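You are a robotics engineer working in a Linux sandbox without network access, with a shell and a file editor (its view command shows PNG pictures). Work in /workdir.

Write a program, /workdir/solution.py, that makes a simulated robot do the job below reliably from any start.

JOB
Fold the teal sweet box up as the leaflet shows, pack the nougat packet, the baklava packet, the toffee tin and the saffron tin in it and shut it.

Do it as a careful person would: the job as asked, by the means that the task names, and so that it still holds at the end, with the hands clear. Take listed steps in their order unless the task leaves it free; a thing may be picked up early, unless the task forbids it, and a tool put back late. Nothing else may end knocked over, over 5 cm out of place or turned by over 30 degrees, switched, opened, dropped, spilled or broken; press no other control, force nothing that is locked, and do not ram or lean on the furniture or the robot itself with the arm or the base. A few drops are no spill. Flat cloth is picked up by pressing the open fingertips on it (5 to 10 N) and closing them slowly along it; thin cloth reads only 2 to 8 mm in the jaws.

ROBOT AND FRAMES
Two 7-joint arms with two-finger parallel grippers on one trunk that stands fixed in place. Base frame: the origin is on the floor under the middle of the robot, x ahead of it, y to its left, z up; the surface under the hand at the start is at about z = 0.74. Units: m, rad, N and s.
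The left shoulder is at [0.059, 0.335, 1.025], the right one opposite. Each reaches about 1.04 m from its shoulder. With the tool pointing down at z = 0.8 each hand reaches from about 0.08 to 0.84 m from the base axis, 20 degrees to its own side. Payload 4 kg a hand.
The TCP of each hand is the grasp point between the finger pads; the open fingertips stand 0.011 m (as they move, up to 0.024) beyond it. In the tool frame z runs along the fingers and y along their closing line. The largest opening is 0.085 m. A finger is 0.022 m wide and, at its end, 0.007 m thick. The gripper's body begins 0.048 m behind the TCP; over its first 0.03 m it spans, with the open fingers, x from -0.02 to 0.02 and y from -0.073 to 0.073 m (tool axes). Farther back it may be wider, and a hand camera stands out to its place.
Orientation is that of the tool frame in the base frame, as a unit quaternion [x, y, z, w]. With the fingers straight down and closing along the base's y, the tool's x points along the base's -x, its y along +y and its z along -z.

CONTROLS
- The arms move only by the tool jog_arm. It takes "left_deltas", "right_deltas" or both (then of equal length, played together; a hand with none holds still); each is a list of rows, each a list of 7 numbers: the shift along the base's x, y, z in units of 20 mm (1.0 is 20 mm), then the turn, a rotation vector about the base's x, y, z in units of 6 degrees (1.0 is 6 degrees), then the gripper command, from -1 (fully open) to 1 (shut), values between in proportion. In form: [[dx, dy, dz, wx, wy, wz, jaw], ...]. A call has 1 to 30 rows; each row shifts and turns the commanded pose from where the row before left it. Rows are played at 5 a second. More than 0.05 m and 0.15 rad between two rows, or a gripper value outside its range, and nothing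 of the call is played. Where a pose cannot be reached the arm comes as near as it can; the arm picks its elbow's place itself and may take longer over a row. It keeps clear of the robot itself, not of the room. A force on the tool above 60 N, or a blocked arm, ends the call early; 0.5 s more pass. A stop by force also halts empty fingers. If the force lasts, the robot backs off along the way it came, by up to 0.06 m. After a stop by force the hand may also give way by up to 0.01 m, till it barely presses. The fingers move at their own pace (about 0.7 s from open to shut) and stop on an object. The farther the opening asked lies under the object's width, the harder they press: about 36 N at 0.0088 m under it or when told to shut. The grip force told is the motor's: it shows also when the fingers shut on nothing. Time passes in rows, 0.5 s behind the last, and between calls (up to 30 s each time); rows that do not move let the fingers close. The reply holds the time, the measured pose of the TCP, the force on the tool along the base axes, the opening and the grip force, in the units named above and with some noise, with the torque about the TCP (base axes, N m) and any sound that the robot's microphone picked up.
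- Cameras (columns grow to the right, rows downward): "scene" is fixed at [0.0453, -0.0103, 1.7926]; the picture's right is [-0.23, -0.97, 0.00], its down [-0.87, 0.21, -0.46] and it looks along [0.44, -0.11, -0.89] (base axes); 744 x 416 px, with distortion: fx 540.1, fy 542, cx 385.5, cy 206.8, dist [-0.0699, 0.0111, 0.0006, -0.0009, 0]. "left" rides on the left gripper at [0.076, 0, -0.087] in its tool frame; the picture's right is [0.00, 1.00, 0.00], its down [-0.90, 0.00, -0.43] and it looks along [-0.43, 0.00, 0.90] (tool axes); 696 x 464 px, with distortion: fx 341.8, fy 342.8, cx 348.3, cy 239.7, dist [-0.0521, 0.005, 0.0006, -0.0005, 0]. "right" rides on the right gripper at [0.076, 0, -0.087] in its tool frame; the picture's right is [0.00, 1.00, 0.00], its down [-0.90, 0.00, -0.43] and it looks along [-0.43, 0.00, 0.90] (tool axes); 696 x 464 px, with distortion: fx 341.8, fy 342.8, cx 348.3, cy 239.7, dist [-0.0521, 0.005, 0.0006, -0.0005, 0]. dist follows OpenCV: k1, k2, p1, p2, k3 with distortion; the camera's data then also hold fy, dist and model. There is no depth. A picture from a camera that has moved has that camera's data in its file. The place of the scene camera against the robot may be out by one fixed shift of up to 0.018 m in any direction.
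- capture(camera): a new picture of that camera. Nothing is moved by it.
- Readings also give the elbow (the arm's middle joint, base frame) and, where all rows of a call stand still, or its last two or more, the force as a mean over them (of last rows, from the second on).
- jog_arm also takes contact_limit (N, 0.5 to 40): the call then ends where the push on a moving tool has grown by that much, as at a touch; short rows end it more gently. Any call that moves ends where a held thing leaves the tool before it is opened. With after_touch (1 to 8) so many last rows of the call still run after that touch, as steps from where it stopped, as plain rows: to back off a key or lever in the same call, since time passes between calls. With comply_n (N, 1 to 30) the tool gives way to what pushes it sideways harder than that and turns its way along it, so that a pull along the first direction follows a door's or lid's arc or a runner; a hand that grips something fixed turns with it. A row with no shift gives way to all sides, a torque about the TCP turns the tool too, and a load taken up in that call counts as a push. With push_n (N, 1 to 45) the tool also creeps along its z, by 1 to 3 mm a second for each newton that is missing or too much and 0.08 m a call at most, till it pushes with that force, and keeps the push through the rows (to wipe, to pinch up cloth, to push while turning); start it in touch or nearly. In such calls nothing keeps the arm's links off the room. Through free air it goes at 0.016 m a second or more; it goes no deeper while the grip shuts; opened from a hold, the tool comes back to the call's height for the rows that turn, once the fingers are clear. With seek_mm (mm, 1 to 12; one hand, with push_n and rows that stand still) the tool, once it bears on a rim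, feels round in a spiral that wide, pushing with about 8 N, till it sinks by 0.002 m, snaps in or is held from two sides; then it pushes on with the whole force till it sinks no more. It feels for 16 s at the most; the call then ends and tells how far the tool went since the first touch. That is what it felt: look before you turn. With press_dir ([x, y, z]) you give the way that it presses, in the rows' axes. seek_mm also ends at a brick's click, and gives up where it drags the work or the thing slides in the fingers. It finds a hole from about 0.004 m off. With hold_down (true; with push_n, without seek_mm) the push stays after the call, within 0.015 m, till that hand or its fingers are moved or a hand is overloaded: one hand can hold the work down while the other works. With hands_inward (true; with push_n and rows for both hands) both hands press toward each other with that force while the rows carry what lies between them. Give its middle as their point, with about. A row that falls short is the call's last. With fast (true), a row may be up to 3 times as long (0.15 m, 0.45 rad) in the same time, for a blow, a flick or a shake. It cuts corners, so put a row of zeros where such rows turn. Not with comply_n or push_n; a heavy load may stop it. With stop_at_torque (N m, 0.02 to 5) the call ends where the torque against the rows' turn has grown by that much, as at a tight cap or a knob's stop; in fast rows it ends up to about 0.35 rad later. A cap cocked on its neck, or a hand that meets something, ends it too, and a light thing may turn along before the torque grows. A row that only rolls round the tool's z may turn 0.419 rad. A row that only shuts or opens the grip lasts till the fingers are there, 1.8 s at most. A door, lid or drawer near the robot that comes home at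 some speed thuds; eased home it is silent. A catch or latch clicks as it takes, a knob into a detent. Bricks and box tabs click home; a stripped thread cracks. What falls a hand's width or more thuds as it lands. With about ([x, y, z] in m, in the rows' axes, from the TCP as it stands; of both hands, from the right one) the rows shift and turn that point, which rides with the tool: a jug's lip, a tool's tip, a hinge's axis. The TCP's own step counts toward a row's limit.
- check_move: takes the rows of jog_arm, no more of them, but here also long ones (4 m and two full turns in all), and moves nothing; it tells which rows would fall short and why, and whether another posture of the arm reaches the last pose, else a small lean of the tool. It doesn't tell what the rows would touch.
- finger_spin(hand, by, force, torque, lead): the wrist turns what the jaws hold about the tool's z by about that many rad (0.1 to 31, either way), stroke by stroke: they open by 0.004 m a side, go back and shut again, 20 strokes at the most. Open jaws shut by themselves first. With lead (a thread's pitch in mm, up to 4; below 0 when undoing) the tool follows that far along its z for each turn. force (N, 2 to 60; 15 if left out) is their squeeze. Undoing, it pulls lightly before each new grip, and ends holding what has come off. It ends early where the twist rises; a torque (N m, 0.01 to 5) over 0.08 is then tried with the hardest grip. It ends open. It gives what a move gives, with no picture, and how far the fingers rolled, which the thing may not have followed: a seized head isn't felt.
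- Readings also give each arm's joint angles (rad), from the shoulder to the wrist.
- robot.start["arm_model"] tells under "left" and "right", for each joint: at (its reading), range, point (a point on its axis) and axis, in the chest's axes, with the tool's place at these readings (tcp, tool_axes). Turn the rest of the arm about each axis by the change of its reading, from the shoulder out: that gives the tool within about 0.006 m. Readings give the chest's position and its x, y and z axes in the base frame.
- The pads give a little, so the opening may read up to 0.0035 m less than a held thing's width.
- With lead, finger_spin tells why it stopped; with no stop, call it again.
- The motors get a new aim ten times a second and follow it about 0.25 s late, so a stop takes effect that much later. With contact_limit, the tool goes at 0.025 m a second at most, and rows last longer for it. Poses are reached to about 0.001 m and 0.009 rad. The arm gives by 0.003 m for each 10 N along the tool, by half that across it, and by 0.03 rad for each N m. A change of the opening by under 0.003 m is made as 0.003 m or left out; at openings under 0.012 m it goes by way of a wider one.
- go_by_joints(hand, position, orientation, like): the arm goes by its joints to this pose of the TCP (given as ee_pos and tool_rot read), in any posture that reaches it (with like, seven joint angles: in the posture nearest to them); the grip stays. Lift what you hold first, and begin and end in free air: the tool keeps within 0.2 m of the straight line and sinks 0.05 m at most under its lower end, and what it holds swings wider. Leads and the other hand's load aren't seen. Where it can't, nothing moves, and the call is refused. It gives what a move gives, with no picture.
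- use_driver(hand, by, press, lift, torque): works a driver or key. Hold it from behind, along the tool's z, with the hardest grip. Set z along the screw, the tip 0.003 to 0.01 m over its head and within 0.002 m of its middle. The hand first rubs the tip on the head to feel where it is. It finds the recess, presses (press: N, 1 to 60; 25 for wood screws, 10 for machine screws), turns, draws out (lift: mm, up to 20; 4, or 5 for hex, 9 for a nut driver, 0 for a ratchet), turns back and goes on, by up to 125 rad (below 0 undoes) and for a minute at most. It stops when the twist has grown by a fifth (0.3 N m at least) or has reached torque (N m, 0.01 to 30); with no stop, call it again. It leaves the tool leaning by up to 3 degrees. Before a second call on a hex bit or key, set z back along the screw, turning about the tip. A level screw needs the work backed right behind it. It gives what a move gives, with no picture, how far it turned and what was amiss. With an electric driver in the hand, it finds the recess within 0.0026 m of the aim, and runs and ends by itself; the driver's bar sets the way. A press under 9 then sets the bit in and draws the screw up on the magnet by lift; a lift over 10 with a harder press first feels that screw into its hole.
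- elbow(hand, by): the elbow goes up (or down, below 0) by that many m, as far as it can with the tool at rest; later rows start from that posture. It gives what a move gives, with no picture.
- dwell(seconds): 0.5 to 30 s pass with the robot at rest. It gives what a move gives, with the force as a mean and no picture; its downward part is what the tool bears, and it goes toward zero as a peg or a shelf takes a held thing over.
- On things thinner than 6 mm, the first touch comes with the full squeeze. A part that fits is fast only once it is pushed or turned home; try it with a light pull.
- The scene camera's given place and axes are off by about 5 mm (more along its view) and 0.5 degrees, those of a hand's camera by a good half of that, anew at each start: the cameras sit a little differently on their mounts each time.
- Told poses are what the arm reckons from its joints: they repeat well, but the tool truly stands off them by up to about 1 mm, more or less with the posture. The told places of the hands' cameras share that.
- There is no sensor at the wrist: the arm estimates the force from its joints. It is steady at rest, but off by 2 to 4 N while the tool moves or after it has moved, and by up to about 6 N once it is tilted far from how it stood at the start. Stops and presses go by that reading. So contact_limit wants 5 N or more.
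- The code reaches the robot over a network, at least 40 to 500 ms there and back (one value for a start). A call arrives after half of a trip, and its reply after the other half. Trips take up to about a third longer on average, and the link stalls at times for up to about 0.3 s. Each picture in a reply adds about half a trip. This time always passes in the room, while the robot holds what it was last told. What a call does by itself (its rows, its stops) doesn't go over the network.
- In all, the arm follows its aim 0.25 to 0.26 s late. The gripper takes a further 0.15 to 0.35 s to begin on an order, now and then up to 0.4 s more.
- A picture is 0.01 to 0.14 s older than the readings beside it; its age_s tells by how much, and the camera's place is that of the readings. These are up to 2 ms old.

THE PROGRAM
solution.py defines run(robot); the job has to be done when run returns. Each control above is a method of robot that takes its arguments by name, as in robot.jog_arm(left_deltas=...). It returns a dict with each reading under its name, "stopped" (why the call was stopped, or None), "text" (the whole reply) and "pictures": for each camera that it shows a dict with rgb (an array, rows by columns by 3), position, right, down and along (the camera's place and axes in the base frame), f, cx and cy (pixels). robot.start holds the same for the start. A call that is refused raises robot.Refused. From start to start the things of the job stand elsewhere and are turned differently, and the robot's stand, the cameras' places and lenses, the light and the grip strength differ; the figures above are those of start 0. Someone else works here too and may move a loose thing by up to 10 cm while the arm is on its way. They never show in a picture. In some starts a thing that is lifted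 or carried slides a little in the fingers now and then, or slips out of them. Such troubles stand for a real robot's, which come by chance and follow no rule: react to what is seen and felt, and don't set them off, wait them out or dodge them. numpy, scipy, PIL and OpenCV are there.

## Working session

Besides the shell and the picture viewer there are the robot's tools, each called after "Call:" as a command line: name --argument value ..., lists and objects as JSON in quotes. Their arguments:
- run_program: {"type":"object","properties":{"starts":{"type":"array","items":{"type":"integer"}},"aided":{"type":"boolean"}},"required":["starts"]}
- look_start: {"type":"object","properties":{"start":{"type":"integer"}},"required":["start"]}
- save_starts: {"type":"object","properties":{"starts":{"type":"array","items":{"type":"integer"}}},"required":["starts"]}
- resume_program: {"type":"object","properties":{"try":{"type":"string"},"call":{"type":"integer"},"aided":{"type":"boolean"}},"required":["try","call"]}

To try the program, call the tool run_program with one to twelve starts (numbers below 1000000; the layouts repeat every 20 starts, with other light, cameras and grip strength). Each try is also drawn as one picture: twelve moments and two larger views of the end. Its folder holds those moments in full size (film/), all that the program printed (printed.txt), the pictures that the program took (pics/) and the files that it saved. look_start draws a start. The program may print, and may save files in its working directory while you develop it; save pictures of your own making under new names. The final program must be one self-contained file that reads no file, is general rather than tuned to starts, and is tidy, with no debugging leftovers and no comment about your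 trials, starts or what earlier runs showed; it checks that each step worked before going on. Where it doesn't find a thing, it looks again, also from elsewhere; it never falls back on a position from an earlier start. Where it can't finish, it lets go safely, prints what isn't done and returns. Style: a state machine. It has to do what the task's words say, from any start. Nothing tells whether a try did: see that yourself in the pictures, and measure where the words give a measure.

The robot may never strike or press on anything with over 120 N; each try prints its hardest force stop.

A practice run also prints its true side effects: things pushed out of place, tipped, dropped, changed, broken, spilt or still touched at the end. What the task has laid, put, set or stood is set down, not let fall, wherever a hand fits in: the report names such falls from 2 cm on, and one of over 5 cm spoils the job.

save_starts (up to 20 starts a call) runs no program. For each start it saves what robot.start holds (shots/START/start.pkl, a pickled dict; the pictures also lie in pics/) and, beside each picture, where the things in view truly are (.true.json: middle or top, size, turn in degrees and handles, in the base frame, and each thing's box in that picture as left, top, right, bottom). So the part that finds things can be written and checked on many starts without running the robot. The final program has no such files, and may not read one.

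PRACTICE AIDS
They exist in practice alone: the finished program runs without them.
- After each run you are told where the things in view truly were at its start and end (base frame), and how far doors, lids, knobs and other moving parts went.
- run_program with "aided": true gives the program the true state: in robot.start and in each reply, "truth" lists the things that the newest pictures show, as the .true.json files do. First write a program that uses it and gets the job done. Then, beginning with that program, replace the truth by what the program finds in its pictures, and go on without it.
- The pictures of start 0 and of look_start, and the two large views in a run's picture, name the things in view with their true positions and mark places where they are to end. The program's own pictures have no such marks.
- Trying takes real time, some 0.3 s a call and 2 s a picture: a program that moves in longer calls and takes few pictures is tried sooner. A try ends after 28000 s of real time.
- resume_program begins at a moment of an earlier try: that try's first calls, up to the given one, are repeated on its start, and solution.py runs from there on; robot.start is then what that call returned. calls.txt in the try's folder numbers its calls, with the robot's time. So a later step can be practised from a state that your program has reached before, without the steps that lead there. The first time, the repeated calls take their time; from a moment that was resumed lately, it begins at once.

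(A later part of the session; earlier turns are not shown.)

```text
truly, parts that move: teal sweet box left lid wing turns from 90 (shut) to 0 (open) degrees: 0 at the start, 0 to 87.8 on the way, 87.8 at the end; teal sweet box lid turns from 90 (shut) to 0 (open) degrees: 0 at the start, -1 to 94.2 on the way, 94.2 at the end; teal sweet box lid flap turns from 90 (shut) to 0 (open) degrees: 0 at the start, 0 to 98.6 on the way, 85.5 at the end; teal sweet box left back ear turns from 90 (shut) to 0 (open) degrees: 0 at the start, 0 to 172 on the way, 89.4 at the end; teal sweet box back wall turns from 90 (shut) to 0 (open) degrees: -0 at the start, -0.2 to 90.5 on the way, 87.4 at the end; teal sweet box right lid wing turns from 90 (shut) to 0 (open) degrees: 0 at the start, 0 to 90.1 on the way, 87.8 at the end; teal sweet box right back ear turns from 90 (shut) to 0 (open) degrees: 0 at the start, 0 to 172 on the way, 89.4 at the end; teal sweet box inner wall turns from 90 (shut) to 0 (open) degrees: 0 at the start, -3 to 109.1 on the way, 84.8 at the end

start 1021: the program ran to its end; ended at 556 s after 316 calls; force stops 0; side effects: none; picture: runs/056_start1021/film.png
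truly, at the start (base frame, m): teal sweet box middle [0.609, -0.049, 0.745], turned 179.0 degrees; nougat packet middle [0.66, 0.301, 0.752], turned 169.0 degrees; teal sweet box inside top [0.609, -0.051, 0.747], turned 179.0 degrees; baklava packet middle [0.556, -0.463, 0.754], turned 33.0 degrees; toffee tin middle [0.442, 0.175, 0.754], turned -81.0 degrees; saffron tin middle [0.735, -0.407, 0.753], turned 77.0 degrees; teal sweet box right front ear middle [0.49, 0.07, 0.745], turned to -0.0 degrees (shut 90.0, open 0.0); teal sweet box inner wall middle [0.612, 0.121, 0.745], turned to 0.0 degrees (shut 90.0, open 0.0); teal sweet box right lid wing middle [0.496, -0.277, 0.745], turned to 0.0 degrees (shut 90.0, open 0.0); teal sweet box lid flap middle [0.605, -0.381, 0.745], turned to 0.0 degrees (shut 90.0, open 0.0); teal sweet box wall top middle [0.611, 0.094, 0.745], turned to 0.0 degrees (shut 90.0, open 0.0); teal sweet box lid middle [0.606, -0.275, 0.745], turned to 0.0 degrees (shut 90.0, open 0.0); teal sweet box front wall middle [0.611, 0.067, 0.745], turned to -0.0 degrees (shut 90.0, open 0.0); teal sweet box right back ear middle [0.487, -0.162, 0.745], turned to 0.0 degrees (shut 90.0, open 0.0); teal sweet box right side middle [0.489, -0.047, 0.745], turned to 0.0 degrees (shut 90.0, open 0.0); teal sweet box back wall middle [0.608, -0.165, 0.745], turned to -0.0 degrees (shut 90.0, open 0.0)
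truly, at the end (base frame, m): teal sweet box middle [0.614, -0.048, 0.745], turned 178.0 degrees; teal sweet box inside top [0.614, -0.05, 0.747], turned 178.0 degrees; teal sweet box wall top middle [0.616, 0.041, 0.793], turned to 93.5 degrees (shut 90.0, open 0.0); teal sweet box front wall middle [0.616, 0.044, 0.77], turned to 89.4 degrees (shut 90.0, open 0.0); teal sweet box inner wall middle [0.616, 0.037, 0.769], turned to 85.7 degrees (shut 90.0, open 0.0); teal sweet box lid flap middle [0.616, 0.032, 0.77], turned to 85.8 degrees (shut 90.0, open 0.0); teal sweet box back wall middle [0.611, -0.141, 0.77], turned to 87.4 degrees (shut 90.0, open 0.0); teal sweet box left back ear middle [0.681, -0.138, 0.77], turned to 89.4 degrees (shut 90.0, open 0.0); teal sweet box lid middle [0.613, -0.055, 0.792], turned to 93.8 degrees (shut 90.0, open 0.0); grey work mat middle [0.609, -0.109, 0.742], turned -91.0 degrees; teal sweet box left side middle [0.71, -0.051, 0.77], turned to 89.5 degrees (shut 90.0, open 0.0); teal sweet box left lid wing middle [0.706, -0.055, 0.773], turned to 87.8 degrees (shut 90.0, open 0.0); teal sweet box right lid wing middle [0.521, -0.05, 0.773], turned to 87.8 degrees (shut 90.0, open 0.0); teal sweet box right side middle [0.517, -0.045, 0.77], turned to 89.6 degrees (shut 90.0, open 0.0); box leaflet middle [0.917, -0.074, 0.873], turned -93.0 degrees
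truly, parts that move: teal sweet box right front ear turns from 90 (shut) to 0 (open) degrees: -0 at the start, -0 to 170.7 on the way, 89.6 at the end; teal sweet box inner wall turns from 90 (shut) to 0 (open) degrees: 0 at the start, 0 to 108.8 on the way, 85.7 at the end; teal sweet box right lid wing turns from 90 (shut) to 0 (open) degrees: 0 at the start, 0 to 89.7 on the way, 87.8 at the end; teal sweet box lid flap turns from 90 (shut) to 0 (open) degrees: 0 at the start, 0 to 98 on the way, 85.8 at the end; teal sweet box wall top turns from 90 (shut) to 0 (open) degrees: 0 at the start, 0 to 96.5 on the way, 93.5 at the end; teal sweet box lid turns from 90 (shut) to 0 (open) degrees: 0 at the start, -1 to 93.8 on the way, 93.8 at the end; teal sweet box front wall turns from 90 (shut) to 0 (open) degrees: -0 at the start, -0 to 90.7 on the way, 89.4 at the end; teal sweet box right back ear turns from 90 (shut) to 0 (open) degrees: 0 at the start, 0 to 172 on the way, 89.4 at the end

start 1022: the program ran to its end; ended at 479 s after 297 calls; force stops 0; side effects: none; picture: runs/056_start1022/film.png
truly, at the start (base frame, m): teal sweet box middle [0.506, 0.047, 0.745], turned -179.0 degrees; nougat packet middle [0.618, 0.393, 0.752], turned 2.0 degrees; teal sweet box inside top [0.506, 0.045, 0.747], turned -179.0 degrees; baklava packet middle [0.38, -0.351, 0.754], turned 83.0 degrees; toffee tin middle [0.375, 0.328, 0.753], turned -130.0 degrees; saffron tin middle [0.642, -0.373, 0.753], turned 72.0 degrees; teal sweet box lid middle [0.511, -0.18, 0.745], turned to 0.0 degrees (shut 90.0, open 0.0); teal sweet box wall top middle [0.503, 0.19, 0.745], turned to -0.0 degrees (shut 90.0, open 0.0); teal sweet box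 inner wall middle [0.502, 0.217, 0.745], turned to 0.0 degrees (shut 90.0, open 0.0); teal sweet box front wall middle [0.504, 0.162, 0.745], turned to -0.0 degrees (shut 90.0, open 0.0); teal sweet box lid flap middle [0.513, -0.286, 0.745], turned to 0.0 degrees (shut 90.0, open 0.0); teal sweet box left lid wing middle [0.621, -0.18, 0.745], turned to 0.0 degrees (shut 90.0, open 0.0); teal sweet box back wall middle [0.508, -0.069, 0.745], turned to -0.0 degrees (shut 90.0, open 0.0); teal sweet box right lid wing middle [0.4, -0.185, 0.745], turned to 0.0 degrees (shut 90.0, open 0.0); teal sweet box left front ear middle [0.624, 0.167, 0.745], turned to -0.0 degrees (shut 90.0, open 0.0); teal sweet box right front ear middle [0.383, 0.162, 0.745], turned to -0.0 degrees (shut 90.0, open 0.0)
truly, at the end (base frame, m): teal sweet box middle [0.509, 0.048, 0.745], turned -180.0 degrees; teal sweet box wall top middle [0.509, 0.136, 0.794], turned to 88.9 degrees (shut 90.0, open 0.0); teal sweet box front wall middle [0.509, 0.14, 0.77], turned to 89.4 degrees (shut 90.0, open 0.0); teal sweet box inner wall middle [0.509, 0.133, 0.77], turned to 90.3 degrees (shut 90.0, open 0.0); teal sweet box lid flap middle [0.509, 0.128, 0.771], turned to 86.2 degrees (shut 90.0, open 0.0); teal sweet box back wall middle [0.509, -0.045, 0.77], turned to 87.4 degrees (shut 90.0, open 0.0); teal sweet box left back ear middle [0.578, -0.04, 0.77], turned to 89.5 degrees (shut 90.0, open 0.0); teal sweet box lid middle [0.509, 0.041, 0.792], turned to 93.5 degrees (shut 90.0, open 0.0); grey work mat middle [0.507, -0.013, 0.742], turned -89.0 degrees; teal sweet box left side middle [0.605, 0.048, 0.77], turned to 89.3 degrees (shut 90.0, open 0.0); teal sweet box left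 lid wing middle [0.601, 0.044, 0.773], turned to 87.7 degrees (shut 90.0, open 0.0); teal sweet box right lid wing middle [0.416, 0.044, 0.773], turned to 87.7 degrees (shut 90.0, open 0.0); teal sweet box right side middle [0.412, 0.048, 0.77], turned to 89.3 degrees (shut 90.0, open 0.0); box leaflet middle [0.816, 0.012, 0.873], turned -85.0 degrees
truly, parts that move: teal sweet box lid turns from 90 (shut) to 0 (open) degrees: 0 at the start, -1 to 93.5 on the way, 93.5 at the end; teal sweet box wall top turns from 90 (shut) to 0 (open) degrees: -0 at the start, -0 to 90.4 on the way, 88.9 at the end; teal sweet box inner wall turns from 90 (shut) to 0 (open) degrees: 0 at the start, 0 to 121.3 on the way, 90.3 at the end; teal sweet box front wall turns from 90 (shut) to 0 (open) degrees: -0 at the start, -0 to 91.7 on the way, 89.4 at the end; teal sweet box lid flap turns from 90 (shut) to 0 (open) degrees: 0 at the start, 0 to 98.8 on the way, 86.2 at the end; teal sweet box left lid wing turns from 90 (shut) to 0 (open) degrees: 0 at the start, 0 to 87.7 on the way, 87.7 at the end; teal sweet box back wall turns from 90 (shut) to 0 (open) degrees: -0 at the start, -0.2 to 90.5 on the way, 87.4 at the end; teal sweet box right lid wing turns from 90 (shut) to 0 (open) degrees: 0 at the start, 0 to 90.1 on the way, 87.7 at the end

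start 1024: the program ran to its end; ended at 512 s after 300 calls; force stops 0; side effects: none; picture: runs/056_start1024/film.png
truly, at the start (base frame, m): teal sweet box middle [0.447, 0.043, 0.745], turned 180.0 degrees; nougat packet middle [0.382, 0.39, 0.753], turned -159.0 degrees; teal sweet box inside top [0.447, 0.041, 0.747], turned 180.0 degrees; baklava packet middle [0.491, -0.435, 0.752], turned 58.0 degrees; toffee tin middle [0.503, 0.393, 0.752], turned -148.0 degrees; saffron tin middle [0.401, -0.362, 0.753], turned 63.0 degrees; teal sweet box inner wall middle [0.448, 0.213, 0.745], turned to 0.0 degrees (shut 90.0, open 0.0); teal sweet box wall top middle [0.448, 0.186, 0.745], turned to -0.0 degrees (shut 90.0, open 0.0); teal sweet box lid middle [0.446, -0.183, 0.745], turned to 0.0 degrees (shut 90.0, open 0.0); teal sweet box front wall middle [0.448, 0.159, 0.745], turned to -0.0 degrees (shut 90.0, open 0.0); teal sweet box right lid wing middle [0.335, -0.186, 0.745], turned to 0.0 degrees (shut 90.0, open 0.0); teal sweet box left front ear middle [0.569, 0.16, 0.745], turned to -0.0 degrees (shut 90.0, open 0.0); teal sweet box lid flap middle [0.446, -0.289, 0.745], turned to 0.0 degrees (shut 90.0, open 0.0); teal sweet box back wall middle [0.447, -0.073, 0.745], turned to -0.0 degrees (shut 90.0, open 0.0); teal sweet box left lid wing middle [0.557, -0.187, 0.745], turned to 0.0 degrees (shut 90.0, open 0.0); teal sweet box right back ear middle [0.326, -0.071, 0.745], turned to 0.0 degrees (shut 90.0, open 0.0)
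truly, at the end (base frame, m): teal sweet box middle [0.447, 0.043, 0.745], turned 180.0 degrees; teal sweet box inside top [0.447, 0.042, 0.747], turned 180.0 degrees; teal sweet box wall top middle [0.447, 0.132, 0.793], turned to 94.5 degrees (shut 90.0, open 0.0); teal sweet box front wall middle [0.447, 0.135, 0.77], turned to 89.4 degrees (shut 90.0, open 0.0); teal sweet box inner wall middle [0.447, 0.128, 0.769], turned to 84.6 degrees (shut 90.0, open 0.0); teal sweet box lid flap middle [0.447, 0.123, 0.77], turned to 85.8 degrees (shut 90.0, open 0.0); teal sweet box back wall middle [0.446, -0.049, 0.77], turned to 87.4 degrees (shut 90.0, open 0.0); teal sweet box left back ear middle [0.516, -0.046, 0.77], turned to 89.4 degrees (shut 90.0, open 0.0); teal sweet box lid middle [0.447, 0.036, 0.791], turned to 93.9 degrees (shut 90.0, open 0.0); teal sweet box left side middle [0.543, 0.043, 0.77], turned to 89.7 degrees (shut 90.0, open 0.0); teal sweet box left lid wing middle [0.539, 0.038, 0.773], turned to 87.8 degrees (shut 90.0, open 0.0); grey work mat middle [0.447, -0.017, 0.742], turned -90.0 degrees; teal sweet box right lid wing middle [0.354, 0.039, 0.773], turned to 87.8 degrees (shut 90.0, open 0.0); teal sweet box right side middle [0.35, 0.044, 0.77], turned to 89.7 degrees (shut 90.0, open 0.0); box leaflet middle [0.743, -0.041, 0.873], turned -93.0 degrees
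truly, parts that move: teal sweet box inner wall turns from 90 (shut) to 0 (open) degrees: 0 at the start, -0.4 to 109.4 on the way, 84.6 at the end; teal sweet box wall top turns from 90 (shut) to 0 (open) degrees: -0 at the start, -0 to 116 on the way, 94.5 at the end; teal sweet box lid turns from 90 (shut) to 0 (open) degrees: 0 at the start, -1 to 93.9 on the way, 93.9 at the end; teal sweet box front wall turns from 90 (shut) to 0 (open) degrees: -0 at the start, -0 to 90.6 on the way, 89.4 at the end; teal sweet box right lid wing turns from 90 (shut) to 0 (open) degrees: 0 at the start, 0 to 89.9 on the way, 87.8 at the end; teal sweet box left front ear turns from 90 (shut) to 0 (open) degrees: -0 at the start, -0 to 166.6 on the way, 89.6 at the end; teal sweet box lid flap turns from 90 (shut) to 0 (open) degrees: 0 at the start, 0 to 101.9 on the way, 85.8 at the end; teal sweet box back wall turns from 90 (shut) to 0 (open) degrees: -0 at the start, -0.3 to 90.5 on the way, 87.4 at the end

start 1025: the program ran to its end; ended at 621 s after 316 calls; force stops 0; side effects: none; picture: runs/056_start1025/film.png
truly, at the start (base frame, m): teal sweet box middle [0.649, 0.129, 0.745], turned 177.0 degrees; nougat packet middle [0.604, 0.545, 0.75], turned 36.0 degrees; teal sweet box inside top [0.649, 0.128, 0.747], turned 177.0 degrees; baklava packet middle [0.61, -0.377, 0.75], turned 9.0 degrees; toffee tin middle [0.731, 0.431, 0.753], turned 42.0 degrees; saffron tin middle [0.658, -0.282, 0.753], turned -64.0 degrees; teal sweet box right lid wing middle [0.528, -0.095, 0.745], turned to 0.0 degrees (shut 90.0, open 0.0); teal sweet box right front ear middle [0.534, 0.252, 0.745], turned to -0.0 degrees (shut 90.0, open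 0.0); teal sweet box right back ear middle [0.523, 0.019, 0.745], turned to 0.0 degrees (shut 90.0, open 0.0); teal sweet box lid middle [0.639, -0.097, 0.745], turned to 0.0 degrees (shut 90.0, open 0.0); teal sweet box right side middle [0.528, 0.135, 0.745], turned to 0.0 degrees (shut 90.0, open 0.0); teal sweet box lid flap middle [0.634, -0.203, 0.745], turned to 0.0 degrees (shut 90.0, open 0.0); teal sweet box wall top middle [0.655, 0.272, 0.745], turned to -0.0 degrees (shut 90.0, open 0.0); teal sweet box front wall middle [0.654, 0.245, 0.745], turned to -0.0 degrees (shut 90.0, open 0.0); teal sweet box inner wall middle [0.656, 0.299, 0.745], turned to 0.0 degrees (shut 90.0, open 0.0); teal sweet box back wall middle [0.644, 0.014, 0.745], turned to -0.0 degrees (shut 90.0, open 0.0)
truly, at the end (base frame, m): teal sweet box middle [0.652, 0.13, 0.745], turned 176.0 degrees; teal sweet box inside top [0.651, 0.128, 0.747], turned 176.0 degrees; teal sweet box wall top middle [0.657, 0.218, 0.793], turned to 93.7 degrees (shut 90.0, open 0.0); teal sweet box front wall middle [0.657, 0.222, 0.77], turned to 89.4 degrees (shut 90.0, open 0.0); teal sweet box inner wall middle [0.657, 0.214, 0.769], turned to 85.5 degrees (shut 90.0, open 0.0); teal sweet box lid flap middle [0.657, 0.21, 0.77], turned to 85.8 degrees (shut 90.0, open 0.0); teal sweet box back wall middle [0.646, 0.037, 0.77], turned to 87.4 degrees (shut 90.0, open 0.0); teal sweet box left back ear middle [0.716, 0.037, 0.77], turned to 89.4 degrees (shut 90.0, open 0.0); teal sweet box lid middle [0.651, 0.123, 0.792], turned to 93.9 degrees (shut 90.0, open 0.0); grey work mat middle [0.646, 0.07, 0.742], turned -93.0 degrees; teal sweet box left side middle [0.748, 0.124, 0.77],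 turned to 89.6 degrees (shut 90.0, open 0.0); teal sweet box left lid wing middle [0.744, 0.12, 0.773], turned to 87.8 degrees (shut 90.0, open 0.0); teal sweet box right lid wing middle [0.559, 0.131, 0.773], turned to 87.8 degrees (shut 90.0, open 0.0); teal sweet box right side middle [0.555, 0.136, 0.77], turned to 89.6 degrees (shut 90.0, open 0.0); box leaflet middle [0.956, 0.075, 0.873], turned -90.0 degrees
truly, parts that move: teal sweet box right lid wing turns from 90 (shut) to 0 (open) degrees: 0 at the start, 0 to 89.8 on the way, 87.8 at the end; teal sweet box right front ear turns from 90 (shut) to 0 (open) degrees: -0 at the start, -0 to 170 on the way, 89.6 at the end; teal sweet box right back ear turns from 90 (shut) to 0 (open) degrees: 0 at the start, 0 to 172 on the way, 89.4 at the end; teal sweet box lid turns from 90 (shut) to 0 (open) degrees: 0 at the start, -2.9 to 93.9 on the way, 93.9 at the end; teal sweet box right side turns from 90 (shut) to 0 (open) degrees: 0 at the start, 0 to 90.2 on the way, 89.6 at the end; teal sweet box lid flap turns from 90 (shut) to 0 (open) degrees: 0 at the start, 0 to 100.8 on the way, 85.8 at the end; teal sweet box wall top turns from 90 (shut) to 0 (open) degrees: -0 at the start, -0 to 110.6 on the way, 93.7 at the end; teal sweet box front wall turns from 90 (shut) to 0 (open) degrees: -0 at the start, -0 to 90.6 on the way, 89.4 at the end

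start 1027: the program ran to its end; ended at 444 s after 301 calls; force stops 0; side effects: none; picture: runs/056_start1027/film.png
truly, at the start (base frame, m): teal sweet box middle [0.656, 0.044, 0.745], turned 179.0 degrees; nougat packet middle [0.564, 0.391, 0.753], turned -37.0 degrees; teal sweet box inside top [0.656, 0.042, 0.747], turned 179.0 degrees; baklava packet middle [0.486, -0.383, 0.754], turned 114.0 degrees; toffee tin middle [0.724, 0.28, 0.753], turned -132.0 degrees; saffron tin middle [0.571, -0.39, 0.753], turned -74.0 degrees; teal sweet box right lid wing middle [0.543, -0.184, 0.745], turned to 0.0 degrees (shut 90.0, open 0.0); teal sweet box right back ear middle [0.535, -0.07, 0.745], turned to 0.0 degrees (shut 90.0, open 0.0); teal sweet box lid middle [0.654, -0.182, 0.745], turned to 0.0 degrees (shut 90.0, open 0.0); teal sweet box lid flap middle [0.653, -0.288, 0.745], turned to 0.0 degrees (shut 90.0, open 0.0); teal sweet box back wall middle [0.655, -0.072, 0.745], turned to -0.0 degrees (shut 90.0, open 0.0); grey work mat middle [0.656, -0.016, 0.742], turned -91.0 degrees; teal sweet box right side middle [0.536, 0.045, 0.745], turned to 0.0 degrees (shut 90.0, open 0.0); teal sweet box right front ear middle [0.537, 0.163, 0.745], turned to -0.0 degrees (shut 90.0, open 0.0); teal sweet box left lid wing middle [0.765, -0.187, 0.745], turned to 0.0 degrees (shut 90.0, open 0.0); teal sweet box left back ear middle [0.776, -0.073, 0.745], turned to 0.0 degrees (shut 90.0, open 0.0)
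truly, at the end (base frame, m): teal sweet box middle [0.66, 0.042, 0.745], turned 179.0 degrees; teal sweet box inside top [0.66, 0.04, 0.747], turned 179.0 degrees; teal sweet box wall top middle [0.662, 0.131, 0.793], turned to 94.0 degrees (shut 90.0, open 0.0); teal sweet box front wall middle [0.662, 0.134, 0.77], turned to 89.4 degrees (shut 90.0, open 0.0); teal sweet box inner wall middle [0.662, 0.127, 0.769], turned to 85.1 degrees (shut 90.0, open 0.0); teal sweet box lid flap middle [0.662, 0.122, 0.77], turned to 85.8 degrees (shut 90.0, open 0.0); teal sweet box back wall middle [0.659, -0.051, 0.77], turned to 87.4 degrees (shut 90.0, open 0.0); teal sweet box left back ear middle [0.728, -0.048, 0.77], turned to 89.4 degrees (shut 90.0, open 0.0); teal sweet box lid middle [0.66, 0.035, 0.792], turned to 93.8 degrees (shut 90.0, open 0.0); teal sweet box left side middle [0.757, 0.04, 0.77], turned to 89.6 degrees (shut 90.0, open 0.0); teal sweet box left lid wing middle [0.753, 0.036, 0.773], turned to 87.8 degrees (shut 90.0, open 0.0); grey work mat middle [0.656, -0.016, 0.742], turned -91.0 degrees; teal sweet box right lid wing middle [0.567, 0.039, 0.773], turned to 87.8 degrees (shut 90.0, open 0.0); teal sweet box right side middle [0.564, 0.044, 0.77], turned to 89.6 degrees (shut 90.0, open 0.0); box leaflet middle [0.963, -0.033, 0.873], turned -91.0 degrees
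truly, parts that move: teal sweet box right lid wing turns from 90 (shut) to 0 (open) degrees: 0 at the start, 0 to 90.2 on the way, 87.8 at the end; teal sweet box right back ear turns from 90 (shut) to 0 (open) degrees: 0 at the start, 0 to 172 on the way, 89.4 at the end; teal sweet box lid turns from 90 (shut) to 0 (open) degrees: 0 at the start, -1 to 93.8 on the way, 93.8 at the end; teal sweet box lid flap turns from 90 (shut) to 0 (open) degrees: 0 at the start, 0 to 97 on the way, 85.8 at the end; teal sweet box back wall turns from 90 (shut) to 0 (open) degrees: -0 at the start, -0 to 90.5 on the way, 87.4 at the end; teal sweet box right side turns from 90 (shut) to 0 (open) degrees: 0 at the start, 0 to 90.4 on the way, 89.6 at the end; teal sweet box right front ear turns from 90 (shut) to 0 (open) degrees: -0 at the start, -0 to 171.5 on the way, 89.6 at the end; teal sweet box left lid wing turns from 90 (shut) to 0 (open) degrees: 0 at the start, 0 to 87.8 on the way, 87.8 at the end

start 1028: the program ran to its end; ended at 567 s after 305 calls; force stops 0; side effects: none; picture: runs/056_start1028/film.png
truly, at the start (base frame, m): teal sweet box middle [0.565, -0.034, 0.745], turned -180.0 degrees; nougat packet middle [0.457, 0.372, 0.75], turned -128.0 degrees; teal sweet box inside top [0.565, -0.035, 0.747], turned -180.0 degrees; baklava packet middle [0.681, -0.492, 0.753], turned -10.0 degrees; toffee tin middle [0.676, 0.264, 0.753], turned -12.0 degrees; saffron tin middle [0.577, -0.496, 0.752], turned 167.0 degrees; teal sweet box inner wall middle [0.564, 0.136, 0.745], turned to 0.0 degrees (shut 90.0, open 0.0); teal sweet box wall top middle [0.564, 0.11, 0.745], turned to -0.0 degrees (shut 90.0, open 0.0);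 teal sweet box front wall middle [0.564, 0.082, 0.745], turned to -0.0 degrees (shut 90.0, open 0.0); teal sweet box right lid wing middle [0.455, -0.263, 0.745], turned to 0.0 degrees (shut 90.0, open 0.0); teal sweet box right front ear middle [0.444, 0.083, 0.745], turned to -0.0 degrees (shut 90.0, open 0.0); teal sweet box lid middle [0.566, -0.26, 0.745], turned to 0.0 degrees (shut 90.0, open 0.0); teal sweet box right back ear middle [0.445, -0.149, 0.745], turned to 0.0 degrees (shut 90.0, open 0.0); teal sweet box back wall middle [0.565, -0.149, 0.745], turned to -0.0 degrees (shut 90.0, open 0.0); teal sweet box lid flap middle [0.566, -0.366, 0.745], turned to 0.0 degrees (shut 90.0, open 0.0); teal sweet box left front ear middle [0.685, 0.084, 0.745], turned to -0.0 degrees (shut 90.0, open 0.0)
truly, at the end (base frame, m): teal sweet box middle [0.569, -0.037, 0.745], turned -180.0 degrees; teal sweet box inside top [0.569, -0.038, 0.747], turned -180.0 degrees; teal sweet box wall top middle [0.569, 0.052, 0.794], turned to 89.8 degrees (shut 90.0, open 0.0); teal sweet box front wall middle [0.569, 0.055, 0.77], turned to 89.4 degrees (shut 90.0, open 0.0); teal sweet box inner wall middle [0.569, 0.048, 0.77], turned to 89.4 degrees (shut 90.0, open 0.0); teal sweet box lid flap middle [0.569, 0.043, 0.77], turned to 85.9 degrees (shut 90.0, open 0.0); teal sweet box back wall middle [0.57, -0.129, 0.77], turned to 87.4 degrees (shut 90.0, open 0.0); teal sweet box left back ear middle [0.639, -0.125, 0.77], turned to 89.5 degrees (shut 90.0, open 0.0); teal sweet box lid middle [0.569, -0.044, 0.792], turned to 93.8 degrees (shut 90.0, open 0.0); teal sweet box left side middle [0.666, -0.036, 0.77], turned to 89.4 degrees (shut 90.0, open 0.0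); teal sweet box left lid wing middle [0.662, -0.041, 0.773], turned to 87.8 degrees (shut 90.0, open 0.0); grey work mat middle [0.565, -0.093, 0.742], turned -90.0 degrees; teal sweet box right lid wing middle [0.476, -0.041, 0.773], turned to 87.8 degrees (shut 90.0, open 0.0); teal sweet box right side middle [0.472, -0.037, 0.77], turned to 89.4 degrees (shut 90.0, open 0.0); box leaflet middle [0.863, -0.064, 0.873], turned -93.0 degrees
truly, parts that move: teal sweet box inner wall turns from 90 (shut) to 0 (open) degrees: 0 at the start, 0 to 122.8 on the way, 89.4 at the end; teal sweet box wall top turns from 90 (shut) to 0 (open) degrees: -0 at the start, -0 to 91 on the way, 89.8 at the end; teal sweet box front wall turns from 90 (shut) to 0 (open) degrees: -0 at the start, -0 to 91.5 on the way, 89.4 at the end; teal sweet box right lid wing turns from 90 (shut) to 0 (open) degrees: 0 at the start, 0 to 90.1 on the way, 87.8 at the end; teal sweet box right front ear turns from 90 (shut) to 0 (open) degrees: -0 at the start, -0 to 171 on the way, 89.6 at the end; teal sweet box lid turns from 90 (shut) to 0 (open) degrees: 0 at the start, -6 to 93.8 on the way, 93.8 at the end; teal sweet box right back ear turns from 90 (shut) to 0 (open) degrees: 0 at the start, 0 to 172 on the way, 89.3 at the end; teal sweet box back wall turns from 90 (shut) to 0 (open) degrees: -0 at the start, -0.5 to 90.5 on the way, 87.4 at the end

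start 1029: the program ran to its end; ended at 477 s after 297 calls; force stops 0; side effects: none; picture: runs/056_start1029/film.png
truly, at the start (base frame, m): teal sweet box middle [0.493, 0.194, 0.745], turned -177.0 degrees; nougat packet middle [0.433, 0.478, 0.754], turned -38.0 degrees; teal sweet box inside top [0.494, 0.192, 0.747], turned -177.0 degrees; baklava packet middle [0.39, -0.247, 0.754], turned -143.0 degrees; toffee tin middle [0.608, 0.481, 0.753], turned 85.0 degrees; saffron tin middle [0.585, -0.336, 0.749], turned -106.0 degrees; teal sweet box inner wall middle [0.485, 0.363, 0.745], turned to 0.0 degrees (shut 90.0, open 0.0); teal sweet box wall top middle [0.487, 0.337, 0.745], turned to -0.0 degrees (shut 90.0, open 0.0); teal sweet box front wall middle [0.488, 0.309, 0.745], turned to -0.0 degrees (shut 90.0, open 0.0); teal sweet box left front ear middle [0.608, 0.317, 0.745], turned to -0.0 degrees (shut 90.0, open 0.0); teal sweet box right front ear middle [0.367, 0.305, 0.745], turned to -0.0 degrees (shut 90.0, open 0.0); teal sweet box left side middle [0.614, 0.199, 0.745], turned to 0.0 degrees (shut 90.0, open 0.0); teal sweet box right side middle [0.373, 0.188, 0.745], turned to 0.0 degrees (shut 90.0, open 0.0); grey work mat middle [0.496, 0.134, 0.742], turned -87.0 degrees; teal sweet box right lid wing middle [0.394, -0.041, 0.745], turned to 0.0 degrees (shut 90.0, open 0.0); teal sweet box right back ear middle [0.379, 0.073, 0.745], turned to 0.0 degrees (shut 90.0, open 0.0)
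truly, at the end (base frame, m): teal sweet box middle [0.495, 0.195, 0.745], turned -177.0 degrees; teal sweet box inside top [0.496, 0.193, 0.747], turned -177.0 degrees; teal sweet box wall top middle [0.491, 0.283, 0.793], turned to 94.1 degrees (shut 90.0, open 0.0); teal sweet box front wall middle [0.491, 0.286, 0.77], turned to 89.4 degrees (shut 90.0, open 0.0); teal sweet box inner wall middle [0.491, 0.279, 0.769], turned to 85.1 degrees (shut 90.0, open 0.0); teal sweet box lid flap middle [0.491, 0.275, 0.769], turned to 85.5 degrees (shut 90.0, open 0.0); teal sweet box back wall middle [0.5, 0.102, 0.77], turned to 87.4 degrees (shut 90.0, open 0.0); teal sweet box left back ear middle [0.57, 0.11, 0.77], turned to 89.4 degrees (shut 90.0, open 0.0); teal sweet box lid middle [0.496, 0.188, 0.791], turned to 94.1 degrees (shut 90.0, open 0.0); teal sweet box left side middle [0.592, 0.2, 0.77], turned to 89.6 degrees (shut 90.0, open 0.0); grey work mat middle [0.497, 0.134, 0.742], turned -87.0 degrees; teal sweet box left lid wing middle [0.588, 0.195, 0.772], turned to 87.8 degrees (shut 90.0, open 0.0); teal sweet box right lid wing middle [0.403, 0.186, 0.772], turned to 87.8 degrees (shut 90.0, open 0.0); teal sweet box right side middle [0.399, 0.19, 0.77], turned to 89.6 degrees (shut 90.0, open 0.0); box leaflet middle [0.823, 0.122, 0.873], turned -93.0 degrees
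truly, parts that move: teal sweet box inner wall turns from 90 (shut) to 0 (open) degrees: 0 at the start, -0.9 to 109 on the way, 85.1 at the end; teal sweet box wall top turns from 90 (shut) to 0 (open) degrees: -0 at the start, -0 to 116 on the way, 94.1 at the end; teal sweet box front wall turns from 90 (shut) to 0 (open) degrees: -0 at the start, -0 to 90.6 on the way, 89.4 at the end; teal sweet box left front ear turns from 90 (shut) to 0 (open) degrees: -0 at the start, -0 to 168.4 on the way, 89.6 at the end; teal sweet box right front ear turns from 90 (shut) to 0 (open) degrees: -0 at the start, -0 to 171.1 on the way, 89.6 at the end; teal sweet box left side turns from 90 (shut) to 0 (open) degrees: 0 at the start, 0 to 90.2 on the way, 89.6 at the end; teal sweet box right side turns from 90 (shut) to 0 (open) degrees: 0 at the start, 0 to 90.2 on the way, 89.6 at the end; teal sweet box right lid wing turns from 90 (shut) to 0 (open) degrees: 0 at the start, 0 to 89.9 on the way, 87.8 at the end

start 1034: the program ran to its end; ended at 455 s after 297 calls; force stops 0; side effects: none; picture: runs/056_start1034/film.png
truly, at the start (base frame, m): teal sweet box middle [0.601, 0.048, 0.745], turned -178.0 degrees; nougat packet middle [0.472, 0.392, 0.753], turned -20.0 degrees; teal sweet box inside top [0.601, 0.046, 0.747], turned -178.0 degrees; baklava packet middle [0.64, -0.394, 0.754], turned 100.0 degrees; toffee tin middle [0.493, 0.28, 0.753], turned 1.0 degrees; saffron tin middle [0.724, -0.375, 0.753], turned -86.0 degrees; teal sweet box right front ear middle [0.476, 0.16, 0.745], turned to -0.0 degrees (shut 90.0, open 0.0); teal sweet box inner wall middle [0.595, 0.217, 0.745], turned to 0.0 degrees (shut 90.0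, open 0.0); teal sweet box wall top middle [0.596, 0.191, 0.745], turned to -0.0 degrees (shut 90.0, open 0.0); teal sweet box front wall middle [0.597, 0.163, 0.745], turned to -0.0 degrees (shut 90.0, open 0.0); teal sweet box right side middle [0.48, 0.043, 0.745], turned to 0.0 degrees (shut 90.0, open 0.0); teal sweet box right lid wing middle [0.499, -0.186, 0.745], turned to 0.0 degrees (shut 90.0, open 0.0); teal sweet box left front ear middle [0.717, 0.169, 0.745], turned to -0.0 degrees (shut 90.0, open 0.0); teal sweet box lid flap middle [0.613, -0.285, 0.745], turned to 0.0 degrees (shut 90.0, open 0.0); grey work mat middle [0.603, -0.012, 0.742], turned -88.0 degrees; teal sweet box lid middle [0.609, -0.179, 0.745], turned to 0.0 degrees (shut 90.0, open 0.0)
truly, at the end (base frame, m): teal sweet box middle [0.602, 0.049, 0.745], turned -178.0 degrees; teal sweet box wall top middle [0.6, 0.138, 0.794], turned to 89.2 degrees (shut 90.0, open 0.0); teal sweet box front wall middle [0.599, 0.141, 0.77], turned to 89.4 degrees (shut 90.0, open 0.0); teal sweet box inner wall middle [0.6, 0.134, 0.77], turned to 90.0 degrees (shut 90.0, open 0.0); teal sweet box lid flap middle [0.6, 0.129, 0.771], turned to 86.2 degrees (shut 90.0, open 0.0); teal sweet box back wall middle [0.605, -0.043, 0.77], turned to 87.4 degrees (shut 90.0, open 0.0); teal sweet box left back ear middle [0.674, -0.037, 0.77], turned to 89.5 degrees (shut 90.0, open 0.0); teal sweet box lid middle [0.602, 0.042, 0.792], turned to 93.5 degrees (shut 90.0, open 0.0); grey work mat middle [0.603, -0.012, 0.742], turned -88.0 degrees; teal sweet box left side middle [0.699, 0.052, 0.77], turned to 89.3 degrees (shut 90.0, open 0.0); teal sweet box left lid wing middle [0.695, 0.048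, 0.773], turned to 87.7 degrees (shut 90.0, open 0.0); box leaflet middle [0.905, -0.058, 0.873], turned -91.0 degrees; teal sweet box right lid wing middle [0.509, 0.042, 0.773], turned to 87.7 degrees (shut 90.0, open 0.0); teal sweet box right side middle [0.505, 0.046, 0.77], turned to 89.3 degrees (shut 90.0, open 0.0)
truly, parts that move: teal sweet box right front ear turns from 90 (shut) to 0 (open) degrees: -0 at the start, -0 to 170.1 on the way, 89.6 at the end; teal sweet box inner wall turns from 90 (shut) to 0 (open) degrees: 0 at the start, 0 to 121.4 on the way, 90 at the end; teal sweet box wall top turns from 90 (shut) to 0 (open) degrees: -0 at the start, -0 to 90.7 on the way, 89.2 at the end; teal sweet box front wall turns from 90 (shut) to 0 (open) degrees: -0 at the start, -0 to 91.3 on the way, 89.4 at the end; teal sweet box right side turns from 90 (shut) to 0 (open) degrees: 0 at the start, 0 to 89.3 on the way, 89.3 at the end; teal sweet box right lid wing turns from 90 (shut) to 0 (open) degrees: 0 at the start, 0 to 90.1 on the way, 87.7 at the end; teal sweet box left front ear turns from 90 (shut) to 0 (open) degrees: -0 at the start, -0 to 169.4 on the way, 89.6 at the end; teal sweet box lid flap turns from 90 (shut) to 0 (open) degrees: 0 at the start, 0 to 99.6 on the way, 86.2 at the end

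start 1036: the program ran to its end; ended at 475 s after 319 calls; force stops 0; side effects: none; picture: runs/056_start1036/film.png
truly, at the start (base frame, m): teal sweet box middle [0.589, 0.002, 0.745], turned 179.0 degrees; nougat packet middle [0.492, 0.31, 0.754], turned 160.0 degrees; teal sweet box inside top [0.589, 0.001, 0.747], turned 179.0 degrees; baklava packet middle [0.457, -0.431, 0.754], turned -151.0 degrees; toffee tin middle [0.592, 0.266, 0.753], turned -175.0 degrees; saffron tin middle [0.605, -0.462, 0.752], turned -41.0 degrees; teal sweet box right lid wing middle [0.474, -0.225, 0.745], turned to 0.0 degrees (shut 90.0, open 0.0); teal sweet box lid middle [0.584, -0.224, 0.745], turned to 0.0 degrees (shut 90.0, open 0.0); teal sweet box right front ear middle [0.471, 0.122, 0.745], turned to -0.0 degrees (shut 90.0, open 0.0); teal sweet box right back ear middle [0.466, -0.111, 0.745], turned to 0.0 degrees (shut 90.0, open 0.0); teal sweet box lid flap middle [0.582, -0.33, 0.745], turned to 0.0 degrees (shut 90.0, open 0.0); teal sweet box back wall middle [0.587, -0.113, 0.745], turned to -0.0 degrees (shut 90.0, open 0.0); teal sweet box right side middle [0.468, 0.005, 0.745], turned to 0.0 degrees (shut 90.0, open 0.0); teal sweet box front wall middle [0.591, 0.118, 0.745], turned to -0.0 degrees (shut 90.0, open 0.0); teal sweet box wall top middle [0.592, 0.145, 0.745], turned to -0.0 degrees (shut 90.0, open 0.0); teal sweet box inner wall middle [0.592, 0.172, 0.745], turned to 0.0 degrees (shut 90.0, open 0.0)
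truly, at the end (base frame, m): teal sweet box middle [0.591, 0.003, 0.745], turned 179.0 degrees; teal sweet box inside top [0.591, 0.001, 0.747], turned 179.0 degrees; teal sweet box wall top middle [0.593, 0.092, 0.793], turned to 93.4 degrees (shut 90.0, open 0.0); teal sweet box front wall middle [0.594, 0.095, 0.77], turned to 89.4 degrees (shut 90.0, open 0.0); teal sweet box inner wall middle [0.593, 0.088, 0.77], turned to 85.8 degrees (shut 90.0, open 0.0); teal sweet box lid flap middle [0.593, 0.083, 0.77], turned to 85.7 degrees (shut 90.0, open 0.0); teal sweet box back wall middle [0.589, -0.09, 0.77], turned to 87.4 degrees (shut 90.0, open 0.0); teal sweet box left back ear middle [0.659, -0.087, 0.77], turned to 89.4 degrees (shut 90.0, open 0.0); teal sweet box lid middle [0.591, -0.004, 0.791], turned to 93.9 degrees (shut 90.0, open 0.0); grey work mat middle [0.588, -0.058, 0.742], turned -91.0 degrees; teal sweet box left side middle [0.688, 0.001, 0.77], turned to 89.5 degrees (shut 90.0, open 0.0); teal sweet box left lid wing middle [0.684, -0.004, 0.773], turned to 87.8 degrees (shut 90.0, open 0.0); teal sweet box right lid wing middle [0.498, 0.001, 0.773], turned to 87.8 degrees (shut 90.0, open 0.0); teal sweet box right side middle [0.495, 0.006, 0.77], turned to 89.5 degrees (shut 90.0, open 0.0); box leaflet middle [0.886, -0.063, 0.873], turned -92.0 degrees
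truly, parts that move: teal sweet box right lid wing turns from 90 (shut) to 0 (open) degrees: 0 at the start, 0 to 90 on the way, 87.8 at the end; teal sweet box lid turns from 90 (shut) to 0 (open) degrees: 0 at the start, -1.1 to 93.9 on the way, 93.9 at the end; teal sweet box right front ear turns from 90 (shut) to 0 (open) degrees: -0 at the start, -0 to 170.1 on the way, 89.6 at the end; teal sweet box right back ear turns from 90 (shut) to 0 (open) degrees: 0 at the start, 0 to 172 on the way, 89.4 at the end; teal sweet box lid flap turns from 90 (shut) to 0 (open) degrees: 0 at the start, 0 to 99.3 on the way, 85.7 at the end; teal sweet box back wall turns from 90 (shut) to 0 (open) degrees: -0 at the start, -0.2 to 90.5 on the way, 87.4 at the end; teal sweet box right side turns from 90 (shut) to 0 (open) degrees: 0 at the start, 0 to 90.2 on the way, 89.5 at the end; teal sweet box front wall turns from 90 (shut) to 0 (open) degrees: -0 at the start, -0 to 90.6 on the way, 89.4 at the end
```

```bash
cd /workdir/dev; python3 sm.py 056 | grep -v "HELD\|changed by as much\|click, click" | cut -c1-170; for d in ../runs/056*; do tail -1 $d/log.txt; done | sort | uniq -c; for d in ../runs/056*; do awk '/== front_wall/{p=1} /== roll_over/{p=0} p' $d/log.txt | tail -3 | head -1; done
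```

```text
## 056_start1019
    press_home 293 The box is folded, packed and shut.
    END ns=89 Fs=89 Ffe=91 nfe=91 wt=90 iw=89 fw=89 nbe=89 Fbe=89 nw=88 Fw=87 fl=86 l=94 bw=87
## 056_start1020
    pack 224 STOP stopped in row 13 (right hand): the held thing left the tool
    pack 225 Setback in packing the sweets: stopped in row 13 (right hand): the held thing left the tool
    press_home 317 The box is folded, packed and shut.
    END ns=89 Fs=90 Ffe=90 nfe=90 wt=93 iw=85 fw=90 nbe=90 Fbe=90 nw=87 Fw=88 fl=86 l=94 bw=87
## 056_start1021
    pack 219 STOP stopped in row 6 (right hand): the held thing left the tool
    pack 220 Setback in packing the sweets: stopped in row 6 (right hand): the held thing left the tool
    press_home 312 The box is folded, packed and shut.
    END ns=90 Fs=90 Ffe=90 nfe=90 wt=94 iw=85 fw=89 nbe=90 Fbe=90 nw=88 Fw=88 fl=86 l=94 bw=88
## 056_start1022
    press_home 293 The box is folded, packed and shut.
    END ns=89 Fs=89 Ffe=90 nfe=90 wt=89 iw=91 fw=89 nbe=90 Fbe=90 nw=87 Fw=88 fl=86 bw=88 l=94
## 056_start1024
    press_home 296 The box is folded, packed and shut.
    END ns=89 Fs=90 Ffe=90 nfe=90 wt=95 iw=85 fw=90 nbe=90 Fbe=90 nw=87 Fw=88 fl=86 l=94 bw=87
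## 056_start1025
    far_side LOOK 33 ok=True q[128, 206] cpu0.09 at 654,129,744,-3 err 6.2,-1.3,0.2,-0.6 Fs:68/61
    lock 101 STOP stopped in row 4 (left hand): the held thing left the tool
    lock 109 STOP stopped in row 5 (right hand): the arm was blocked (hand on something outside); the commanded pose is now the
    lock 110 NOTE left hand out of reach, approached as far as the arm can: row 8 (row 8: joint 4 at its end (1 is at the shoulder); short by 0.011 m and
    lock 111 While backing off: a pose is out of reach
    lock 111 NOTE left hand out of reach, approached as far as the arm can: row 6 (row 6: joint 4 at its end (1 is at the shoulder); short by 0.023 m and
    lock 112 While backing off: a pose is out of reach
    pack 219 STOP stopped in row 7 (right hand): the held thing left the tool
    pack 220 Setback in packing the sweets: stopped in row 7 (right hand): the held thing left the tool
    press_home 312 The box is folded, packed and shut.
    END ns=89 Fs=90 Ffe=90 nfe=91 wt=94 iw=85 fw=89 nbe=89 Fbe=90 nw=88 Fw=88 fl=86 l=94 bw=87
## 056_start1027
    lock 101 STOP stopped in row 4 (left hand): the held thing left the tool
    press_home 297 The box is folded, packed and shut.
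    END ns=89 Fs=90 Ffe=91 nfe=91 fw=90 wt=93 iw=86 nbe=89 Fbe=89 nw=88 Fw=88 fl=86 l=94 bw=88
## 056_start1028
    far_side LOOK 33 ok=True q[110, 189, 110, 189] cpu0.55 at 568,-34,744,0 err 3.9,-1.2,0.2,-0.5 Fs:66/60
    press_home 301 The box is folded, packed and shut.
    END ns=88 Fs=88 Ffe=90 nfe=90 wt=90 iw=89 fw=89 nbe=90 Fbe=90 nw=88 Fw=88 fl=86 l=94 bw=87
## 056_start1029
    press_home 293 The box is folded, packed and shut.
    END ns=90 Fs=90 Ffe=91 nfe=90 wt=94 iw=85 fw=89 nbe=90 Fbe=89 nw=87 Fw=88 fl=86 l=94 bw=88
## 056_start1034
    far_side LOOK 33 ok=True q[144, 194] cpu0.19 at 604,47,744,2 err 4.4,-1.2,0.8,-0.5 Fs:65/61
    press_home 293 The box is folded, packed and shut.
    END ns=88 Fs=88 Ffe=90 nfe=90 wt=90 iw=91 fw=89 nbe=89 Fbe=89 nw=88 Fw=88 fl=86 l=93 bw=87
## 056_start1036
    far_side LOOK 33 ok=True q[133, 202] cpu0.14 at 593,2,744,-1 err 5.4,-0.6,0.7,-0.7 Fs:66/60
    pack 245 STOP stopped in row 2 (left hand): the held thing left the tool
    pack 246 Setback in packing the sweets: stopped in row 2 (left hand): the held thing left the tool
    press_home 315 The box is folded, packed and shut.
    END ns=90 Fs=90 Ffe=91 nfe=90 wt=94 iw=86 fw=89 nbe=89 Fbe=89 nw=88 Fw=88 fl=86 l=94 bw=88
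## 056_start63
    pack 226 STOP stopped in row 11 (right hand): the held thing left the tool
    pack 227 Setback in packing the sweets: stopped in row 11 (right hand): the held thing left the tool
    press_home 315 The box is folded, packed and shut.
    END ns=89 Fs=89 Ffe=91 nfe=91 wt=90 iw=89 fw=89 nbe=89 Fbe=89 nw=87 Fw=88 fl=86 l=94 bw=87
     12 The box is folded, packed and shut.
 71 t95 front_wal l -11,107,67 d0,4,0 F2,3,-1 g3.2/15 fw=70 wt=18 iw=9
 71 t123 front_wal l -11,105,66 d0,2,-2 F2,3,-2 g3.1/17 fw=72 wt=27 iw=-3
 71 t116 front_wal l -12,106,67 d-1,3,0 F3,2,0 g3.2/20 fw=71 wt=20 iw=4
 71 t106 front_wal l -11,107,69 d-1,4,1 F0,4,2 g2.8/20 fw=69 wt=16 iw=12
 71 t109 front_wal l -13,106,67 d-1,3,-1 F3,4,-2 g3.2/18 fw=74 wt=23 iw=0
 71 t128 front_wal l -11,105,67 d-1,2,-1 F2,3,-3 g2.8/25 fw=73 wt=24 iw=-1
 71 t96 front_wal l -11,106,66 d-1,3,-1 F2,4,-2 g3.2/21 fw=71 wt=24 iw=0
 71 t126 front_wal l -11,105,68 d-1,2,0 F0,6,0 g2.9/34 fw=74 wt=14 iw=8
 71 t103 front_wal l 9,105,67 d0,2,-1 F-1,4,-2 g2.8/38 fw=70 wt=26 iw=-1
 71 t99 front_wal l -11,106,68 d-1,3,0 F3,3,0 g3.2/34 fw=70 wt=18 iw=7
 71 t97 front_wal l -30,106,67 d0,3,-1 F0,4,-2 g3.1/16 fw=70 wt=22 iw=3
 71 t98 front_wal l 30,106,69 d0,3,1 F-2,5,4 g2.9/34 fw=72 wt=8 iw=15
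```

```bash
cd /workdir/dev; awk '/== lock/{p=1} /== near_wing/{p=0} p' ../runs/056_start1025/log.txt | cut -c1-210; echo; awk '/== lock/{p=1} /== back_ears/{p=0} p' ../runs/056_start1027/log.txt | cut -c1-210 | tail -12;  awk '/== lock/{p=1} /== back_ears/{p=0} p' ../runs/056_start1029/log.txt | cut -c1-210 | tail -12
```

```text
== lock call 98 t169
 99 t174 lock l 32,51,41 d0,0,1 F1,0,5 r -54,47,38 d0,0,0 F2,1,2 wt=95 Ffe=90
 100 t177 lock l 54,71,37 d0,0,0 F1,-1,3 g54.5/0 fw=88
 101 t179 lock l 54,73,22 d-1,0,0 F2,1,2 g42.8/1 r -53,53,17 d1,-1,2 F1,-1,7 wt=97 iw=46
   STOP stopped in row 4 (left hand): the held thing left the tool; the commanded pose is now the measured one
 103 t183 move l 56,80,15 d1,0,5 F-3,0,7 g28.0/3 r -40,7,6 d3,6,15 F-1,4,20 fw=91 iw=58 Ffe=92
 103 t183 lock l 56,80,15 d1,0,5 F-3,0,7 g28.0/3 r -40,7,6 d3,6,15 F-1,4,20 
 104 t185 lock l 57,87,17 d2,1,5 F-4,2,8 g12.0/29 wt=70 iw=110 Ffe=90
 105 t188 lock l 57,83,17 d2,-3,3 F0,-3,5 g16.4/29 fw=89 wt=62 iw=107 Fs=88
 106 t190 lock l 57,86,16 d2,-2,4 F-2,0,6 g9.2/29 wt=71 iw=109
 107 t195 lock r -53,88,59 d1,0,0 F2,0,3 
   NOTE heard: click, click
 108 t197 lock l 55,88,13 d0,0,0 F1,-1,0 g13.2/0 r -54,87,51 d8,5,24 F3,2,24 wt=91 iw=88
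 109 t199 lock l 55,87,13 d0,-1,0 F-2,-1,1 g9.2/31 Fs=90
   STOP stopped in row 5 (right hand): the arm was blocked (hand on something outside); the commanded pose is now the 
 110 t202 lock l 55,88,13 d0,0,0 F0,0,1 g13.2/0 r -54,87,52 d0,0,0 F0,0,4 wt=94 iw=85
   NOTE left hand out of reach, approached as far as the arm can: row 8 (row 8: joint 4 at its end (1 is at the shoulder); short by 0.011 m and 0.0 rad)
 111 t205 back_off l 67,88,91 d0,0,0 F1,0,0 g13.2/0 r -88,57,128 d0,0,0 F2,1,1 
While backing off: a pose is out of reach
   NOTE left hand out of reach, approached as far as the arm can: row 6 (row 6: joint 4 at its end (1 is at the shoulder); short by 0.023 m and 0.0 rad)
 112 t208 back_off l 66,88,98 d0,0,0 F0,0,0 g13.2/0 r -97,49,149 d0,0,0 F1,3,2 
While backing off: a pose is out of reach
== back_ears call 112 t208
 113 t210 back_ears r -131,-140,110 d-1,0,0 F2,2,2 
 114 t212 back_ears r -129,-140,110 d1,0,0 F2,0,3 
 115 t217 travel l 1,42,28 d1,0,0 F0,1,3 r -120,-127,75 d1,1,0 F2,1,3 
  LOOK 118 ok=True q[192, 276] cpu0.15 at 650,128,744,-3 err 0.2,0.8,0.2,0.1 
 119 t221 back_ears l -2,43,6 d8,-1,20 F0,0,27 r -121,-128,24 d-1,0,0 F0,2,5 
 120 t224 back_ears r -79,-52,24 d4,-3,0 F8,-3,3 nbe=172
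 121 t226 back_ears r -63,-116,76 d-1,0,1 F-1,2,1 nbe=91
  LOOK 124 ok=True q[187, 268] cpu0.21 at 650,128,744,-2 err -0.4,1.3,0.2,0.2 nbe:90/91
 125 t232 travel l -1,41,29 d-1,-1,1 F-1,0,2 r 121,-128,75 d0,0,0 F0,1,2 
  LOOK 128 ok=True q[218, 326] cpu0.17 at 650,128,744,-3 err -0.1,1.0,0.2,0.1 
 129 t236 back_ears l -2,43,6 d8,-1,19 F1,-1,29 r 120,-128,24 d0,0,0 F0,2,2 
 130 t238 back_ears r 79,-50,23 d-4,0,-1 F-6,-3,4 Fbe=172
 131 t240 back_ears r 62,-117,76 d0,-1,1 F3,2,2 Fbe=90
  LOOK 134 ok=True q[196, 294] cpu0.22 at 650,128,744,-3 err 0.3,1.1,0.2,0.0 Fbe:90/90

 105 t138 lock l 57,85,15 d2,-1,3 F6,-4,2 g16.3/26 wt=71 iw=98 Fs=88
 106 t139 lock l 57,86,16 d2,-2,4 F0,-1,5 g14.4/22 wt=73
 107 t141 lock l 57,89,16 d2,3,5 F-3,5,6 g13.1/16 wt=68 iw=110
 108 t142 lock l 57,84,15 d2,-2,3 F5,-5,4 g16.3/26 wt=72 iw=106
   NOTE heard: click, click
 109 t144 lock l 57,88,15 d2,0,3 F2,0,4 g9.6/26 wt=81 iw=100
 110 t146 lock r -54,88,58 d0,0,-1 F0,0,1 
 111 t148 lock l 55,89,12 d0,1,0 F0,0,0 g13.4/0 r -55,87,51 d7,5,22 F1,2,24 wt=91 iw=88
 112 t149 lock l 55,88,11 d0,0,0 F0,-1,0 g9.3/25 wt=93 Fs=90
 113 t151 lock l 55,88,12 d0,0,0 F0,-1,-2 g13.1/0 r -55,87,51 d10,7,32 F2,1,34 iw=86
 114 t153 lock l 55,88,12 d0,0,0 F1,0,-3 g26.2/0 
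 115 t154 lock l 55,88,85 d0,0,0 F0,0,0 g26.2/0 r -54,88,89 d0,0,0 F0,1,0 
 101 t145 lock l 55,74,22 d0,1,0 F1,-2,0 g42.0/1 r -53,53,17 d1,-1,2 F-1,-1,3 iw=45
 102 t146 lock l 56,83,16 d1,3,5 F-2,3,11 g28.0/6 r -40,5,6 d2,5,12 F-3,1,12 iw=61
 103 t148 lock l 56,88,17 d1,2,4 F1,4,8 g13.2/22 fw=91 wt=68 iw=109
 104 t150 lock l 56,85,17 d1,-1,3 F2,-4,3 g15.6/44 fw=89 wt=64 iw=106
 105 t152 lock l 56,88,16 d1,0,3 F-1,0,4 g9.2/39 wt=71 iw=109 ns=88 Fs=88
 106 t154 lock r -54,88,59 d0,0,0 F-3,0,-2 
   NOTE heard: click, click
 107 t156 lock l 54,88,14 d-1,0,1 F-1,-1,0 g13.2/0 r -55,87,50 d5,6,21 F-4,-1,21 wt=90 iw=89
 108 t158 lock l 55,88,13 d0,0,0 F1,-4,1 g9.2/43 wt=92
 109 t160 lock l 55,88,14 d0,0,0 F0,-1,1 g13.2/0 r -55,87,50 d7,9,30 F-3,1,30 wt=94 iw=85 ns=90 Fs=90
 110 t161 lock l 54,88,14 d-1,0,1 F-1,-1,1 g26.0/0 
 111 t163 lock l 55,88,85 d0,0,0 F0,-1,1 g26.0/0 r -53,88,89 d1,0,0 F-2,0,-2 
```

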